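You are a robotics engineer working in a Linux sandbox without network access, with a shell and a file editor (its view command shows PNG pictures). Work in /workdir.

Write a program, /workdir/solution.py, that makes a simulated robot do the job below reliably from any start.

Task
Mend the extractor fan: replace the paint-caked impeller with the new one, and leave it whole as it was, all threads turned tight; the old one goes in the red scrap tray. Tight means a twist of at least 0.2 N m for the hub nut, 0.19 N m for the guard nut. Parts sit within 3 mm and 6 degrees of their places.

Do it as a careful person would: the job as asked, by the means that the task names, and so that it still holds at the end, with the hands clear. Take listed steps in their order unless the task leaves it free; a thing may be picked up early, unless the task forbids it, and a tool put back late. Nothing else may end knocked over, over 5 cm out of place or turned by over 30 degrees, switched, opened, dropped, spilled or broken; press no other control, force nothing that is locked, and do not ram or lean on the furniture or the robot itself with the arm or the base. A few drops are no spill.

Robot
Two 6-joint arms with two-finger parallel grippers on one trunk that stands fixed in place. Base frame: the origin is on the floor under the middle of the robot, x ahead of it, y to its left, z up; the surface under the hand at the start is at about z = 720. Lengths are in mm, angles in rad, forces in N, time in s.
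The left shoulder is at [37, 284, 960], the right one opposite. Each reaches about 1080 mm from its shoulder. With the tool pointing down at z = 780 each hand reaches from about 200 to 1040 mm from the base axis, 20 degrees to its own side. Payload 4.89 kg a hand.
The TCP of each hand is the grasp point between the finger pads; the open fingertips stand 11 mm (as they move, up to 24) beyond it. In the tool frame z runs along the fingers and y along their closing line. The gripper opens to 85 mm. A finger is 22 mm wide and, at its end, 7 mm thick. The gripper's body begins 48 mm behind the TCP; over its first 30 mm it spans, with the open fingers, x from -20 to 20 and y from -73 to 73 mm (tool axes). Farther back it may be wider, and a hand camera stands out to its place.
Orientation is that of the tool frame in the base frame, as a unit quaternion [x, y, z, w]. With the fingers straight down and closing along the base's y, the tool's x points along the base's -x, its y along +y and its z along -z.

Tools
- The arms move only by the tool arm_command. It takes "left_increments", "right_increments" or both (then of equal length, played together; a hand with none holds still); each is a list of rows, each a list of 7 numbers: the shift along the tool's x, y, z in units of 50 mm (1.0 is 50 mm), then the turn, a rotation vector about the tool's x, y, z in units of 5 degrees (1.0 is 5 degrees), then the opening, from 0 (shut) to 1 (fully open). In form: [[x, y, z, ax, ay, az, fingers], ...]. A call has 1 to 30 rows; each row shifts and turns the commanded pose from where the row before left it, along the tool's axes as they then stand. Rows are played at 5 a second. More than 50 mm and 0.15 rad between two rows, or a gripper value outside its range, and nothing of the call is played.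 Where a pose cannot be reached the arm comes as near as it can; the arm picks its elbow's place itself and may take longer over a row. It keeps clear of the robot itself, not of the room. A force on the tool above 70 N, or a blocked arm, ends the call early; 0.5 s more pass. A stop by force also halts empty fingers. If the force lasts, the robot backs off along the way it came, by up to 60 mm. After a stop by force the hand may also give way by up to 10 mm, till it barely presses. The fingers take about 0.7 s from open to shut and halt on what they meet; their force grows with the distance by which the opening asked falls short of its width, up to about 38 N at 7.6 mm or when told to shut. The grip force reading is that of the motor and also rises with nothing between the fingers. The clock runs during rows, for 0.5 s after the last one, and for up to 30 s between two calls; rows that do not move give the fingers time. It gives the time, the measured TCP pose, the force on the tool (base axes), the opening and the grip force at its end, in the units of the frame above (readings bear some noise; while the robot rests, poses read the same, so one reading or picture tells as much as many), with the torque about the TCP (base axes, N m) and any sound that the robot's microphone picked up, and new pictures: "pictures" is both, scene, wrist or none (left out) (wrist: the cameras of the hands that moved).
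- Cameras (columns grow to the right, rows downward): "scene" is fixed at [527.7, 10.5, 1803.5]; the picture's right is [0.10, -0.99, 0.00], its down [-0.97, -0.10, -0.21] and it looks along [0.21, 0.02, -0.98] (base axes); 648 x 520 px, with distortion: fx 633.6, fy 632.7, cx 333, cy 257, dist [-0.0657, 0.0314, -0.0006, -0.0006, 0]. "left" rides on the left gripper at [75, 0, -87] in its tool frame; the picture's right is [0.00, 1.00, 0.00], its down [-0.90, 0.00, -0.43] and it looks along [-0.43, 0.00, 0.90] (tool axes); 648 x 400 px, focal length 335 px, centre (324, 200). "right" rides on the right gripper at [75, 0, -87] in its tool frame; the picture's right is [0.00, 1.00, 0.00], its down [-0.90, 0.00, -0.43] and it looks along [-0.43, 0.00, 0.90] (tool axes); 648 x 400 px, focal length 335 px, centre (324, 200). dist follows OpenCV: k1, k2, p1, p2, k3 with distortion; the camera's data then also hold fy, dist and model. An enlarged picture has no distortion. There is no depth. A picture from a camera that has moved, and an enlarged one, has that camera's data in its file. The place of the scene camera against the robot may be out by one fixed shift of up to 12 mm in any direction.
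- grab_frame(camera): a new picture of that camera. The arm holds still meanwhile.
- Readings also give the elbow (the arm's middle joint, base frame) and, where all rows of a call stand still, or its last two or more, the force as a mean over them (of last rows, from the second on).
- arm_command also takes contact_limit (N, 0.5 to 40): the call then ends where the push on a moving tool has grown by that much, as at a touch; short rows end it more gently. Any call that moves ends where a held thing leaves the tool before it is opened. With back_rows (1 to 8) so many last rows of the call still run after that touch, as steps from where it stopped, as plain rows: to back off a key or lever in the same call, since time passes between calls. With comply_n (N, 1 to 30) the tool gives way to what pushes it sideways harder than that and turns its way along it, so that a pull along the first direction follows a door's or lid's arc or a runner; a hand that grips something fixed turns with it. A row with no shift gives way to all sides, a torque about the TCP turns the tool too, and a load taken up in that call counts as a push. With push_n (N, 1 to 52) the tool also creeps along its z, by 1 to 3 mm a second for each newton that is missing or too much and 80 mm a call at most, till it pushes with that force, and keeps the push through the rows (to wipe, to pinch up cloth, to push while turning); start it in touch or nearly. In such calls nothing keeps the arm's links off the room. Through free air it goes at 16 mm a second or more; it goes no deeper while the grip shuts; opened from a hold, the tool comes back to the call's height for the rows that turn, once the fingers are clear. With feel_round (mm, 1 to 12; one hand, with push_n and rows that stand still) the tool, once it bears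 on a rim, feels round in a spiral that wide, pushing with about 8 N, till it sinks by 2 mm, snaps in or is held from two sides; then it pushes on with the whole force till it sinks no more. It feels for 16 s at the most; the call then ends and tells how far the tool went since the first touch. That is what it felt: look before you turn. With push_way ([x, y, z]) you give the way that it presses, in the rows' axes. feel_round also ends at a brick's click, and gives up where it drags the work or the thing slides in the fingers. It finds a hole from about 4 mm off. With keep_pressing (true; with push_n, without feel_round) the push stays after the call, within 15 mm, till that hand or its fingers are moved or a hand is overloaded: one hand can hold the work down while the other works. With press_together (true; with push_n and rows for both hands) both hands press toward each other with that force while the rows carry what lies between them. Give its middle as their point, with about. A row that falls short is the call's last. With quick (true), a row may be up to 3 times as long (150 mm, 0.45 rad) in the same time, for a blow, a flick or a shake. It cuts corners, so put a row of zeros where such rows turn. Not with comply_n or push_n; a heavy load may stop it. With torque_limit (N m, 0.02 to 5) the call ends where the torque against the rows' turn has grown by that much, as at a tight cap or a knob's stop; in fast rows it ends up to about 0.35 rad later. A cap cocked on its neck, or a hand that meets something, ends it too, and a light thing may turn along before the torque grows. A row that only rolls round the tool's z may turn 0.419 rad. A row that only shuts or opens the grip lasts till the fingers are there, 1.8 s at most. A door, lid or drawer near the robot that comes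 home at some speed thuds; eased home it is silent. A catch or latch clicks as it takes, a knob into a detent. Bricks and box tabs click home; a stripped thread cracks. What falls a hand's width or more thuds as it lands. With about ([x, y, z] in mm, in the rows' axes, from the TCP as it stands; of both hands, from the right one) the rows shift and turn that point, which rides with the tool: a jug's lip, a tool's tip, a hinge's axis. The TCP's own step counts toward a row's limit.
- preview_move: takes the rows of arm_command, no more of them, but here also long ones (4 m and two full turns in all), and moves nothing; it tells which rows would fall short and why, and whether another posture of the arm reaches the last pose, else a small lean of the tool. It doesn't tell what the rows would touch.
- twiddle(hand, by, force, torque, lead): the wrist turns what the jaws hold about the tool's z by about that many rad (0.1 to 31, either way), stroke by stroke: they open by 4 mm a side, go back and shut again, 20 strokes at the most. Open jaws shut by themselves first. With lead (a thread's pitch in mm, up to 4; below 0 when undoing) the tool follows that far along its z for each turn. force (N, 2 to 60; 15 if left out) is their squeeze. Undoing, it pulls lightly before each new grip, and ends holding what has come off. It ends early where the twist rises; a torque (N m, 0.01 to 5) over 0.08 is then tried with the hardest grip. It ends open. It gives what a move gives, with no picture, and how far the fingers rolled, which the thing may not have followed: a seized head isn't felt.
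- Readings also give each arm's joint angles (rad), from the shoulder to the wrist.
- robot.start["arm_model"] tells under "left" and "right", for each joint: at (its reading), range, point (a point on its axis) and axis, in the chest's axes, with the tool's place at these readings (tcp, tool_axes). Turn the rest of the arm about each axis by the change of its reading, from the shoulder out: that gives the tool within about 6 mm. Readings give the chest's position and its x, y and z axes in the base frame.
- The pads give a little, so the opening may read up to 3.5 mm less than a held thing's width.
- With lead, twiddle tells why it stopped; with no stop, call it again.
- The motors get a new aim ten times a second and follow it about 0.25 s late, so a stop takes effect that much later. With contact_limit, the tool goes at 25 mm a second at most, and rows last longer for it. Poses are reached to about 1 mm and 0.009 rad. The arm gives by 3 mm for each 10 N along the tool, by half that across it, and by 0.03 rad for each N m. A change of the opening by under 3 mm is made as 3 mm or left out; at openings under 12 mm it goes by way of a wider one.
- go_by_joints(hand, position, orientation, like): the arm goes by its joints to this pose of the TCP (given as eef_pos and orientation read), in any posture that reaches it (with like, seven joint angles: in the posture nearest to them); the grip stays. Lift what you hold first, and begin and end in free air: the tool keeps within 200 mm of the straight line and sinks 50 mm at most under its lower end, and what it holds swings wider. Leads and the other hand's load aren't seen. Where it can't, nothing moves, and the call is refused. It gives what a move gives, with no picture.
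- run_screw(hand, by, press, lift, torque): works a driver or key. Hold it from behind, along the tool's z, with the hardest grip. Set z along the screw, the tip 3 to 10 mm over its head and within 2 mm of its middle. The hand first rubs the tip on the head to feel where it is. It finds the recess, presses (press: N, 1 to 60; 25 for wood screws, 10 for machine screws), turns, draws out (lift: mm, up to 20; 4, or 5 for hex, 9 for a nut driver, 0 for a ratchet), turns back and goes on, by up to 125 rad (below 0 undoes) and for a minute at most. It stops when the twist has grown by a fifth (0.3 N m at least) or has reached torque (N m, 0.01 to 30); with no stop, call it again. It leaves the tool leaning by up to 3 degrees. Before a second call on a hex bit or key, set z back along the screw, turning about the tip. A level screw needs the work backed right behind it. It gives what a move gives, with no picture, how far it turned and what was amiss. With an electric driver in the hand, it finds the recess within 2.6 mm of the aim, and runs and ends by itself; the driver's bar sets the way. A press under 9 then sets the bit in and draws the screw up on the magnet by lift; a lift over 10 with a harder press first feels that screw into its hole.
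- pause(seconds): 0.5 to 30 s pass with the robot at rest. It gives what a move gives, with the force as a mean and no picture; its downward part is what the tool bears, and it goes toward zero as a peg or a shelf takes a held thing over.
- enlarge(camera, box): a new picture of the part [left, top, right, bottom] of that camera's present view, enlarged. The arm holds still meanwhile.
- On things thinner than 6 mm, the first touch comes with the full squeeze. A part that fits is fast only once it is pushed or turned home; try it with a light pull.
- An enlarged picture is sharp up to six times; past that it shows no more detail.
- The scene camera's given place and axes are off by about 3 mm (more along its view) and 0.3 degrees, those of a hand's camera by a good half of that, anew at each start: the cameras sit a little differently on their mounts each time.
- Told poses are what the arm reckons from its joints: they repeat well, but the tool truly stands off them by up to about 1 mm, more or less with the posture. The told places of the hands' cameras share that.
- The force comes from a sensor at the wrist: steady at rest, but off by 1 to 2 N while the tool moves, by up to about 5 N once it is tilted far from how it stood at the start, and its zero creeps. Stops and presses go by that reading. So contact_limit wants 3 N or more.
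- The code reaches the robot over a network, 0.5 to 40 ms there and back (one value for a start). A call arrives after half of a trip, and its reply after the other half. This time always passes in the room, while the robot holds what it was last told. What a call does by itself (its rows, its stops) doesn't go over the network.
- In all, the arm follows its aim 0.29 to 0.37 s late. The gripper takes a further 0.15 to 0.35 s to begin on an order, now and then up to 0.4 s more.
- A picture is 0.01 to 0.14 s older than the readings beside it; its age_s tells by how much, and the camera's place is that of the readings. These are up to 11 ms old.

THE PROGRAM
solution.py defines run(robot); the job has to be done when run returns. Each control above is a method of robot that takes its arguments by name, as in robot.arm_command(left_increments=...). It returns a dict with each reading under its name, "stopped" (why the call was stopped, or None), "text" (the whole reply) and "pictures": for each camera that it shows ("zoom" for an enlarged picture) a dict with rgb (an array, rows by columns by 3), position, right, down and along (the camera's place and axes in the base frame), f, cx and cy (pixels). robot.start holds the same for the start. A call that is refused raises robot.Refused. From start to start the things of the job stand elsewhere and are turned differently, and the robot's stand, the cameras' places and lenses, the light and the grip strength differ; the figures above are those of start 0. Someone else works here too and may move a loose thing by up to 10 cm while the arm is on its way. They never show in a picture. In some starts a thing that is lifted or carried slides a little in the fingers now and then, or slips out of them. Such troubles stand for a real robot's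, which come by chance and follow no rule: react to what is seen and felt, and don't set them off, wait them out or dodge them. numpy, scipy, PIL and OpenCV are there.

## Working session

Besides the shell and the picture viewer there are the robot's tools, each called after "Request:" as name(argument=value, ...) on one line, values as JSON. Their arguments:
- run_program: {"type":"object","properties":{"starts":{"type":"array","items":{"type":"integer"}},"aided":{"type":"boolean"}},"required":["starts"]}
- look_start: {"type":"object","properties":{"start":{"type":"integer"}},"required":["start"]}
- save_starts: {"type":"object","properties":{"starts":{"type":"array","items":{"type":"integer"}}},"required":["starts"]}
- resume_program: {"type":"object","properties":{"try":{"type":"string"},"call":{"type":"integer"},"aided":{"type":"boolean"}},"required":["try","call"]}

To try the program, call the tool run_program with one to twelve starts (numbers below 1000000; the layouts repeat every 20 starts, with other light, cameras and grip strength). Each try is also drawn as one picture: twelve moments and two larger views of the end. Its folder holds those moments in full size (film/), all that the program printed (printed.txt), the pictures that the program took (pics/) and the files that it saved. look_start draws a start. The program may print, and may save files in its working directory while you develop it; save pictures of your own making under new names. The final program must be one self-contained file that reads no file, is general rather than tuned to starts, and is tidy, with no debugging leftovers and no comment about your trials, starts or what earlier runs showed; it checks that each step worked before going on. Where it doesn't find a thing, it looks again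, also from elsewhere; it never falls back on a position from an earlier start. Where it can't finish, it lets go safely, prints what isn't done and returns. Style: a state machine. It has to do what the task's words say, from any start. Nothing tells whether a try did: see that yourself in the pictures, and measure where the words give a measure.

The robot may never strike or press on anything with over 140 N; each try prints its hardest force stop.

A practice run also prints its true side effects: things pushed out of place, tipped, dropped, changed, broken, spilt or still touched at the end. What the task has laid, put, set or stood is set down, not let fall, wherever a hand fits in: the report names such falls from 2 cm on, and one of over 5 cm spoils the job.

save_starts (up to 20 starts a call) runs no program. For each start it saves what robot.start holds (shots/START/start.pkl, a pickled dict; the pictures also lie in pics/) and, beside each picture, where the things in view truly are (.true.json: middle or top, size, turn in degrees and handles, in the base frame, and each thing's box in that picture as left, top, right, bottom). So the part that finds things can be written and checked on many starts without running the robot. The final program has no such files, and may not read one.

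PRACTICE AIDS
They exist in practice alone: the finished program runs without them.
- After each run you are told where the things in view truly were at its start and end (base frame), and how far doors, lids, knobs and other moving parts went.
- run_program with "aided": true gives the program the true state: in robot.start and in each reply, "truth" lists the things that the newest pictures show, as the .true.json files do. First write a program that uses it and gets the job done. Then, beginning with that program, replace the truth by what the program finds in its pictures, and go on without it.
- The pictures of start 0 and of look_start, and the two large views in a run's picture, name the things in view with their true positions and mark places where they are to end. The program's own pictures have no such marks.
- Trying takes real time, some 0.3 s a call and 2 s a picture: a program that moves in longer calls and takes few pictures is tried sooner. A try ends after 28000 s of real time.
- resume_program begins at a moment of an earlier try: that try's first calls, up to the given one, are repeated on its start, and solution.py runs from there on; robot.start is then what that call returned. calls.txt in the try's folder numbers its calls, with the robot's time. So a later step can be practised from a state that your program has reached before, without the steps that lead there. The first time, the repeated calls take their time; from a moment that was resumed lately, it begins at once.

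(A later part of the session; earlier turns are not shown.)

```bash
cd /workdir; cat src/e_job.py
```

```text
# ---------------------------------------------------------------------------------------------
# The job. The right arm works on the fan. The left arm, leaning so that its elbow stays under
# the shelf, ferries the impellers between the right arm and the far end of the bench.
# ---------------------------------------------------------------------------------------------

WORK_AREA = shift(820, -120, 728) @ turn(z=-90)
SPARES_AREA, TRAY_AREA = shift(-140, 330), shift(60, 320)
UNDER_SHELF = (-100, 350, 175)
LOOKOUTS = [(0, 0), (-40, 40), (0, -130), (0, 130), (-130, 0), (110, 0), (-130, -150), (-130, 150)]
PROBES = [(0, 0), (1.2, 0), (-1.2, 0), (0, 1.2), (0, -1.2), (0, 0)]
REACH = 860.0
HAND_RADIUS, HAND_DEPTH, CLEARANCE, STAND_OFF = 85.0, 25.0, 10.0, 55.0

PITCH = 1.0
BEARING, TIGHT = 0.12, 0.33     # N m
ATTEMPTS = 10


class Workshop:
    """What the robot knows of the things on the bench, and how it handles them."""

    def __init__(self, robot):
        self.right = Arm(robot, "right", DOWN, 0, home=(560, -520, 950))
        self.left = Arm(robot, "left", turn(z=-145) @ turn(y=42) @ DOWN, 11, home=(480, 240, 900))
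        self.housing = Part("housing", [CLOSED_FAN], RING_TOP + TAB_TOP + NUT_TOP)
        self.tray = Part("scrap tray", [TRAY], TRAY_TOP, red=True)
        self.guard = Part("guard", [GUARD], BOSS_TOP, width=40, depth=9.4, seat=shift(z=RING_TOP),
                          peg=STUD_TOP, spot=(0, -290), seated=True)
        self.guard_nuts = [
            Part(f"{name} guard nut", GUARD_NUT, NUT_TOP, red=False, width=26, depth=9.8,
                 seat=shift(x, 0, RING_TOP + TAB_TOP), peg=STUD_TOP, spot=spot, seated=True)
            for name, x, spot in (("first", -STUD_SPAN, (-270, -240)),
                                  ("second", STUD_SPAN, (-270, -370)))]
        self.hub_nut = Part("hub nut", HUB_NUT, NUT_TOP, red=True, width=26, depth=10.5,
                            seat=shift(z=MOTOR_TOP + HUB_TOP), peg=SHAFT_TOP, spot=(-270, -110),
                            seated=True)
        self.old, self.new = (
            Part(f"{name} impeller", [IMPELLER], HUB_TOP, width=38, depth=9.5, seat=shift(z=MOTOR_TOP),
                 peg=SHAFT_TOP, spot=(-260, 60), seated=name == "old") for name in ("old", "new"))
        self.nuts = [*self.guard_nuts, self.hub_nut]
        self.parts = [self.housing, self.tray, self.guard, self.old, self.new, *self.nuts]
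        self.bench = shift(*place(WORK_AREA))

    # Moving about

    def others(self, part):
        return [other for other in self.parts if other is not part and other.pose is not None]

    def room(self, pose, part):
        """The distance from a place to the nearest thing other than part."""
        return min(apart(pose, other.pose) - other.shape.radius for other in self.others(part))

    def safe(self, arm, tool):
        """The tool's pose, raised as far as hand and load need to clear all that stands near."""
        radius = max(HAND_RADIUS, arm.load.shape.radius if arm.load else 0)
        tops = [other.height for other in self.others(arm.load)
                if apart(other.pose, tool) < radius + other.shape.radius]
        hang = -place(arm.stance @ arm.held)[2] if arm.load else HAND_DEPTH
        floor = max(tops + [place(self.bench)[2]]) + CLEARANCE + hang
        return shift(z=max(floor - place(tool)[2], 0)) @ tool

    def travel(self, arm, goal):
        """Go over whatever is in the way to above a goal; a load is carried as low as can be."""
        if arm is self.right and (abs(arm.roll) > 120 or tilt(arm.aim @ DOWN) > 20):
            raised = self.safe(arm, arm.aim)
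            arm.move(raised, shift(*place(raised)) @ turn(z=arm.yaw) @ DOWN)
            arm.roll_to(0)
        goal = self.safe(arm, goal)
        for _ in range(2):
            way = [self.safe(arm, shift(z=-500 if arm.load else 0) @ pose)
                   for pose in line(arm.aim, goal, 30)]
            heights = maximum_filter1d([place(pose)[2] for pose in way], 3 if arm.load else 1)
            way = [shift(z=z - place(pose)[2]) @ pose for z, pose in zip(heights, way)]
            arm.move(self.safe(arm, arm.aim), *way, goal)
            arm.aim = arm.pose
            if np.linalg.norm(place(arm.pose) - place(goal)) < 5:
                return
        raise Setback(f"the {arm.side} arm fell short of its goal")

    def go_home(self, arm):
        if apart(arm.aim, arm.home) > 10:
            self.travel(arm, arm.home)

    def viewpoint(self, arm, near, height):
        """A pose of the hand from which its camera overlooks a place."""
        ahead = unit((arm.stance @ arm.mount)[:3, 2] * [1, 1, 0])
        spot = place(near) - 0.35 * height * ahead + [0, 0, height]
        if arm is self.left:
            spot = np.minimum(spot, apply(self.bench, UNDER_SHELF))
        out = (spot - arm.base) * [1, 1, 0]
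        spot -= unit(out) * max(np.linalg.norm(out) - REACH, 0)
        return shift(*spot) @ arm.stance

    # Seeing

    def recognise(self, view, part, near, radius):
        """Take the part's pose from a view; tells whether it shows within radius of a pose."""
        found = [(*search(view, shape, rough, 6)[0], shape) for shape in part.postures
                 for score, rough in search(view, shape, near, radius) if score > 0.3]
        for score, pose, shape in sorted(found, key=lambda candidate: -candidate[0]):
            if score < 0.45:
                break
            pose, share = fit([view], shape, pose, FREE if part.width else ROUGH, (4, 2, 1))
            red = view.is_red(apply(pose, shape.edges[:, :3] * [0.85, 0.85, 1]))
            twin = any(other.width == part.width and apart(other.pose, pose) < 15
                       for other in self.others(part))
            if share > AGREEMENT and not twin and part.red in (None, red):
                part.pose = pose if part.width else level(pose)
                return True
        return False

    def find(self, arm, part, near=None):
        """Look for a part round its last known place, from one viewpoint after another."""
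        last, near = part.pose, level(part.pose if near is None else near)
        floors = [place(self.bench)[2] - (4 if part.width else 0)]
        if part.width and apart(near, self.housing.pose) < self.housing.shape.radius + 30:
            floors += [place(self.housing.pose)[2] + z for z in (place(part.seat)[2], STUD_TOP)]
        for lookout in LOOKOUTS:
            middles = [shift(*lookout, floor - place(near)[2]) @ near for floor in floors]
            self.travel(arm, self.viewpoint(arm, middles[0], 170 + part.shape.radius))
            arm.open(85)
            view = arm.look()
            for middle in middles:
                if self.recognise(view, part, middle, 130 + part.shape.radius / 2):
                    if not part.width or self.measure(arm, part):
                        return
        part.pose = last
        raise Setback(f"the {part.name} is nowhere to be seen")

    def measure(self, arm, part):
        """Take a part's exact pose from two close views; tells whether it was still there."""
        over = self.safe(arm, self.grasp(arm, part) @ shift(z=-STAND_OFF))
        aside = shift(0, 60, -25)
        if arm is self.right:
            aside = turn(z=80 if self.grip_yaw(arm, part) > 0 else -80)
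        arm.open(part.width + 20)
        self.travel(arm, over @ aside)
        views = [arm.look(part)]
        arm.move(over)
        views.append(arm.look(part))
        shapes = part.postures[:1] if part.seated else part.postures
        posture, pose, share = identify(views, shapes, level(part.pose), part.top)
        if share > AGREEMENT:
            part.posture, part.pose = posture, level(pose) if tilt(pose) < 2.5 else pose
        return share > AGREEMENT

    def follow_housing(self):
        """Note any small move of the housing; tells whether it shows about where it was."""
        pose, share = fit([self.right.look()], BASE_PLATE, self.housing.pose, FLAT)
        if share > AGREEMENT and stray(BASE_PLATE, pose, self.housing.pose) > 1.8:
            self.housing.pose = pose
        return share > AGREEMENT

    def visit_housing(self):
        """Clear the way for the right arm, and make sure of the housing and what sits in it."""
        self.go_home(self.left)
        for _ in range(2):
            self.travel(self.right, shift(*apply(self.housing.pose, [0, 0, 165])) @ DOWN)
            if self.follow_housing():
                for part in self.parts:
                    part.pose = self.seat(part) if part.seated else part.pose
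                return
            self.find(self.right, self.housing)
        raise Setback("the housing does not show clearly")

    def seat(self, part):
        return self.housing.pose @ part.seat

    def check_seated(self, part):
        part.seated = True
        if not self.measure(self.right, part):
            raise Setback(f"the {part.name} does not show in its place")
        error = inv(self.seat(part)) @ part.pose
        if np.linalg.norm(place(error)) > 3 or tilt(error) > 3:
            raise Setback(f"the {part.name} does not sit right")

    # Taking and putting

    def grip_yaw(self, arm, part):
        """How to turn the hand: the guard's tabs in view, or else the fingers clear of things."""
        if part is self.guard:
            return wrap(heading(part.pose) + 90, 180)
        if arm is self.left or apart(part.pose, self.housing.pose) < STUD_SPAN + 5:
            return 0

        def finger_room(yaw):
            fingers = [shift(*place(part.pose)) @ turn(z=yaw) @ shift(y=side * (part.width / 2 + 20))
                       for side in (1, -1)]
            return min(15, *(self.room(finger, part) for finger in fingers))

        if part.posture == ON_SIDE:
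            return max(wrap(heading(part.pose) + np.array([0, 90]), 180), key=finger_room)
        return max((0, 45, -45, 85), key=finger_room)

    def grasp(self, arm, part):
        yaw = self.grip_yaw(arm, part) - heading(part.pose)
        return (part.pose @ shift(z=part.top - part.depth) @ turn(z=yaw) @ arm.stance
                @ shift(arm.heel, 0, -finger_reach(part.width)))

    def pick(self, arm, part):
        """Find a part and grip it where it is; a nut that has tumbled is stood up first."""
        for _ in range(5):
            if not self.measure(arm, part):
                self.find(arm, part)
            self.grip(arm, part)
            if part.posture == UPRIGHT:
                return
            self.put_aside(arm)
            self.tip_over(part)
        raise Setback(f"the {part.name} does not stand upright")

    def grip(self, arm, part):
        blocked = arm.move(self.grasp(arm, part), pace=4, contact_limit=TOUCH)
        pose, share = fit([arm.look(part)], part.shape, part.pose, SNUG)
        if blocked or share < 0.5 or apart(pose, part.pose) > 2.5:
            raise Setback(f"the fingers did not get round the {part.name}")
        arm.shut_on(part)
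        if part in self.nuts and part.posture == UPRIGHT and self.room(part.pose, part) > 50:
            self.regrip(part, arm.roll - 90)
        part.pose, _ = fit([arm.look(part)], part.shape, part.pose, SNUG)
        arm.held = inv(arm.pose) @ part.pose

    def is_fast(self, arm):
        """Whether the load resists a light pull, twice over; if not, it is left a little raised."""
        return all(arm.rise(8, pace=1, contact_limit=TOUCH) for _ in range(2))

    def lift(self, arm):
        part = arm.load
        if arm.move(self.safe(arm, shift(z=5) @ arm.aim), pace=5, contact_limit=2 * TOUCH):
            raise Setback(f"the {part.name} caught on something")
        part.seated = False

    def holding_at(self, arm, where, yaw=0.0):
        """The pose of the hand that holds its load at a place."""
        tool = turn(z=yaw) @ arm.stance
        return shift(*place(where) - place(tool @ arm.held)) @ tool

    def lower(self, arm, where, slack):
        """Lower the load until it bears; tells whether that was within slack above a place."""
        part = arm.load
        for limit in (TOUCH, 2 * TOUCH):
            arm.rise(place(where)[2] - place(part.pose)[2] - 12, pace=2, contact_limit=limit)
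            if place(part.pose)[2] < place(where)[2] + slack:
                return True
        return False

    def release(self, arm):
        arm.open(max(arm.gap + 20, 45))
        arm.move(arm.aim @ shift(z=-30))

    def put_aside(self, arm):
        part = arm.load
        self.lift(arm)
        spots = [self.bench @ shift(*part.spot) @ shift(*offset)
                 for offset in ((0, 0), (-70, 0), (0, -70), (-70, -70), (70, -70))]
        spot = max(spots, key=lambda pose: min(self.room(pose, part) - part.shape.radius, 40))
        yaw = wrap(-heading(arm.stance @ arm.held), 180) if part.posture == ON_SIDE else 0
        self.travel(arm, self.holding_at(arm, spot, yaw))
        self.lower(arm, spot, 4)
        self.release(arm)

    def tip_over(self, nut):
        """Give a nut that lies put aside a quarter turn towards the robot.

        The fingers come in leaning and take it by its upper far corner, so that they stay
        clear of the bench both before and after the turn.
        """
        arm, foot = self.right, shift(*place(nut.pose))
        body = apply(inv(foot) @ nut.pose, nut.shape.edges[:, :3])
        near_side, height = body[:, 0].min(), body[:, 2].max()
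        grasp = (foot @ shift(near_side + 7.5, 0, 11.5) @ turn(y=60) @ DOWN
                 @ shift(z=-finger_reach(nut.width)))
        arm.move(shift(z=40) @ grasp)
        if arm.move(grasp, pace=4, contact_limit=TOUCH):
            raise Setback(f"the fingers did not get round the {nut.name}")
        arm.shut_on(nut)
        hand = inv(foot @ shift(z=height / 2)) @ arm.aim
        arm.move(*(foot @ shift(z=25) @ turn(y=-angle) @ hand for angle in range(0, 91, 6)))
        arm.rise(-25, pace=2, contact_limit=TOUCH)
        self.release(arm)
        nut.pose = foot

    def bring_to_seat(self, part):
        """Carry the part over its seat, and see that neither it nor the housing has moved."""
        arm = self.right
        self.lift(arm)
        self.travel(arm, self.holding_at(arm, self.seat(part)))
        if not self.follow_housing():
            raise Setback("the housing has moved")
        view, expected = arm.look(part), arm.pose @ arm.held
        pose, share = fit([view], part.shape, expected, SNUG)
        if share < 0.5 or stray(part.shape, pose, expected) > 1.0:
            raise Setback(f"the {part.name} slid in the fingers")

    def line_up(self, part, yaw, probe):
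        """Hold the part just over its stud or shaft."""
        entry = shift(*probe, part.peg + 4 - place(part.seat)[2]) @ self.seat(part)
        self.right.settle(self.holding_at(self.right, entry, yaw))

    # Threads

    def regrip(self, nut, end):
        """Let go, roll towards end by whole flats and grip again; gives the torque sensor's zero."""
        arm = self.right
        nut.pose = shift(*place(arm.pose)[:2], place(nut.pose)[2])
        arm.open(nut.width + 13)
        arm.move(shift(*place(self.grasp(arm, nut))) @ turn(z=arm.yaw) @ DOWN)
        arm.twist(45 * np.trunc(1.02 * (end - arm.roll) / 45))
        zero = arm.torque
        arm.shut_on(nut)
        return zero

    def unscrew(self, nut):
        for _ in range(13):
            if not self.is_fast(self.right):
                return
            self.regrip(nut, STROKE_END)
            self.right.roll_to(-STROKE_END, PITCH, comply_n=YIELD)
        raise Setback(f"the {nut.name} does not come off")

    def start_thread(self, nut):
        arm = self.right
        self.bring_to_seat(nut)
        arm.held[:2, 3] = 0     # Grips from two sides have centred the nut.
        for probe in PROBES:
            arm.roll_to(-STROKE_END)
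            self.line_up(nut, arm.yaw, probe)
            if arm.rise(-7, pace=1.5, contact_limit=TOUCH):
                arm.roll_to(STROKE_END, PITCH, push_n=5, comply_n=YIELD)
                if self.is_fast(arm):
                    return
            arm.move(self.safe(arm, arm.aim))
        raise Setback(f"the {nut.name} does not catch its thread")

    def screw_home(self, nut):
        for _ in range(10):
            self.regrip(nut, -STROKE_END)
            bears = self.right.roll_to(STROKE_END, PITCH, comply_n=YIELD, torque_limit=BEARING)
            if bears and self.tighten(nut):
                return
        raise Setback(f"the {nut.name} does not get tight")

    def tighten(self, nut):
        """Turn a nut that bears in small steps; tells whether the twist came up to TIGHT."""
        arm, twists = self.right, [0, 0]
        zero = self.regrip(nut, -STROKE_END)
        for _ in range(18):
            arm.twist(4)
            twists.append(arm.torque - zero)
            if np.mean(twists[-3:]) > TIGHT:
                return True
        return False


class Repair(Workshop):
    """The state machine. Each state starts and ends with empty hands, so it can be entered anew."""

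    def states(self):
        first, second = self.guard_nuts
        return [
            ("draw back the left arm", self.draw_back),
            ("find the fan", self.survey_fan),
            ("find the new impeller", self.survey_spares),
            ("take off the first guard nut", partial(self.take_off_nut, first)),
            ("take off the second guard nut", partial(self.take_off_nut, second)),
            ("take off the guard", self.take_off_guard),
            ("take off the hub nut", partial(self.take_off_nut, self.hub_nut)),
            ("take off the old impeller", self.take_off_impeller),
            ("put the old impeller in the scrap tray", self.scrap_old_impeller),
            ("fetch the new impeller", self.fetch_new_impeller),
            ("put on the new impeller", partial(self.put_on, self.new)),
            ("tighten the hub nut", partial(self.put_on_nut, self.hub_nut)),
            ("put on the guard", partial(self.put_on, self.guard)),
            ("tighten the first guard nut", partial(self.put_on_nut, first)),
            ("tighten the second guard nut", partial(self.put_on_nut, second)),
            ("take the hands away", self.clear_hands),
        ]

    def run(self, refusal):
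        states, setbacks = self.states(), 0
        while states and setbacks < ATTEMPTS:
            name, step = states[0]
            try:
                step()
                states, setbacks = states[1:], 0
            except (Setback, refusal) as reason:
                print(f"While trying to {name}: {reason}.")
                setbacks += 1
                self.recover(refusal)
        if states:
            with suppress(Setback, refusal):
                self.clear_hands()
            print("Not done: " + ", ".join(name for name, _ in states) + ".")
        else:
            print("The fan is mended.")

    def recover(self, refusal):
        """Get both hands empty and off the work: a loose load is put aside, a fast one let go."""
        for arm in (self.right, self.left):
            for _ in range(3):
                with suppress(Setback, refusal):
                    part = arm.load
                    if part and not (apart(part.pose, self.seat(part)) < 5 and self.is_fast(arm)):
                        self.put_aside(arm)
                    elif apart(arm.aim, arm.home) > 10:
                        self.release(arm)
                    break

    def draw_back(self):
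        self.left.move(shift(450, 180, place(self.left.aim)[2]) @ DOWN, self.left.home)

    def survey_fan(self):
        """Find the fan, feel its height, and set the right camera true by looking from all round."""
        arm, housing = self.right, self.housing
        self.find(arm, housing, WORK_AREA)
        boss = shift(*apply(housing.pose, [0, 0, RING_TOP + BOSS_TOP + finger_reach(0)])) @ DOWN
        arm.open(0)
        self.travel(arm, shift(z=25) @ boss)
        if not arm.rise(-45, pace=2, contact_limit=TOUCH):
            raise Setback("the guard was not felt")
        guess = shift(z=place(arm.pose)[2] - place(boss)[2]) @ housing.pose
        arm.rise(40)
        arm.open(85)
        views = []
        for along, roll in ((0, -135), (60, -45), (-60, 45), (0, 135)):
            arm.move(shift(*apply(guess, [along, 0, 170]) - place(arm.aim)) @ arm.aim)
            arm.roll_to(roll)
            views.append(arm.look())
        housing.pose = self.true_camera(arm, views, guess, (5, 5, 0.3, 0.01, 0.01, 3))
        housing.postures = [BASE_PLATE]
        self.bench = shift(*place(housing.pose))

    def true_camera(self, arm, views, guess, slack):
        trim, pose, share = calibrate(views, CLOSED_FAN, guess, slack)
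        if share < AGREEMENT:
            raise Setback(f"the {arm.side} camera's views of the fan disagree")
        arm.mount = trim @ arm.mount
        return pose

    def survey_spares(self):
        """Set the left camera true on the fan, and see that the new impeller is at hand."""
        self.go_home(self.right)
        views = []
        for spot in ((-200, 30, 175), (-130, 50, 175)):
            self.travel(self.left, self.bench @ shift(*spot) @ self.left.stance)
            views.append(self.left.look())
        self.true_camera(self.left, views, self.housing.pose, (0.3, 0.3, 0.3, 0.01, 0.01, 0.05))
        self.find(self.left, self.new, self.bench @ SPARES_AREA)

    def take_off_nut(self, nut):
        self.visit_housing()
        self.pick(self.right, nut)
        self.unscrew(nut)
        self.put_aside(self.right)

    def take_off_guard(self):
        self.visit_housing()
        self.pick(self.right, self.guard)
        self.put_aside(self.right)

    def take_off_impeller(self):
        self.visit_housing()
        self.pick(self.right, self.old)
        if self.old.seated:
            self.new.seat = self.old.seat @ turn(z=heading(inv(self.housing.pose) @ self.old.pose))
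        self.put_aside(self.right)

    def scrap_old_impeller(self):
        arm, tray = self.left, self.tray
        self.go_home(self.right)
        self.find(arm, tray, self.bench @ TRAY_AREA)
        self.pick(arm, self.old)
        self.lift(arm)
        self.travel(arm, self.holding_at(arm, tray.pose))
        if not self.recognise(arm.look(), tray, tray.pose, 110):
            raise Setback("the scrap tray has moved")
        self.travel(arm, self.holding_at(arm, tray.pose))
        if not self.lower(arm, tray.pose @ shift(z=TRAY_FLOOR), 8):
            raise Setback("the old impeller does not go down into the tray")
        self.release(arm)
        if not self.measure(arm, self.old) or apart(self.old.pose, tray.pose) > 25:
            raise Setback("the old impeller does not show in the tray")

    def fetch_new_impeller(self):
        self.pick(self.left, self.new)
        self.put_aside(self.left)

    def put_on(self, part):
        arm = self.right
        self.visit_housing()
        self.pick(arm, part)
        self.bring_to_seat(part)
        yaw = wrap(heading(self.seat(part)) - heading(arm.stance @ arm.held), part.shape.period)
        for probe in PROBES:
            self.line_up(part, yaw, probe)
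            if self.lower(arm, self.seat(part), 1.5):
                break
        else:
            raise Setback(f"the {part.name} does not go on")
        self.release(arm)
        self.check_seated(part)

    def put_on_nut(self, nut):
        arm = self.right
        self.visit_housing()
        self.pick(arm, nut)
        self.unscrew(nut)       # Only after a setback can it be on its thread.
        self.start_thread(nut)
        self.screw_home(nut)
        self.release(arm)
        self.check_seated(nut)

    def clear_hands(self):
        self.go_home(self.right)
        self.go_home(self.left)


def run(robot):
    Repair(robot).run(robot.Refused)
```

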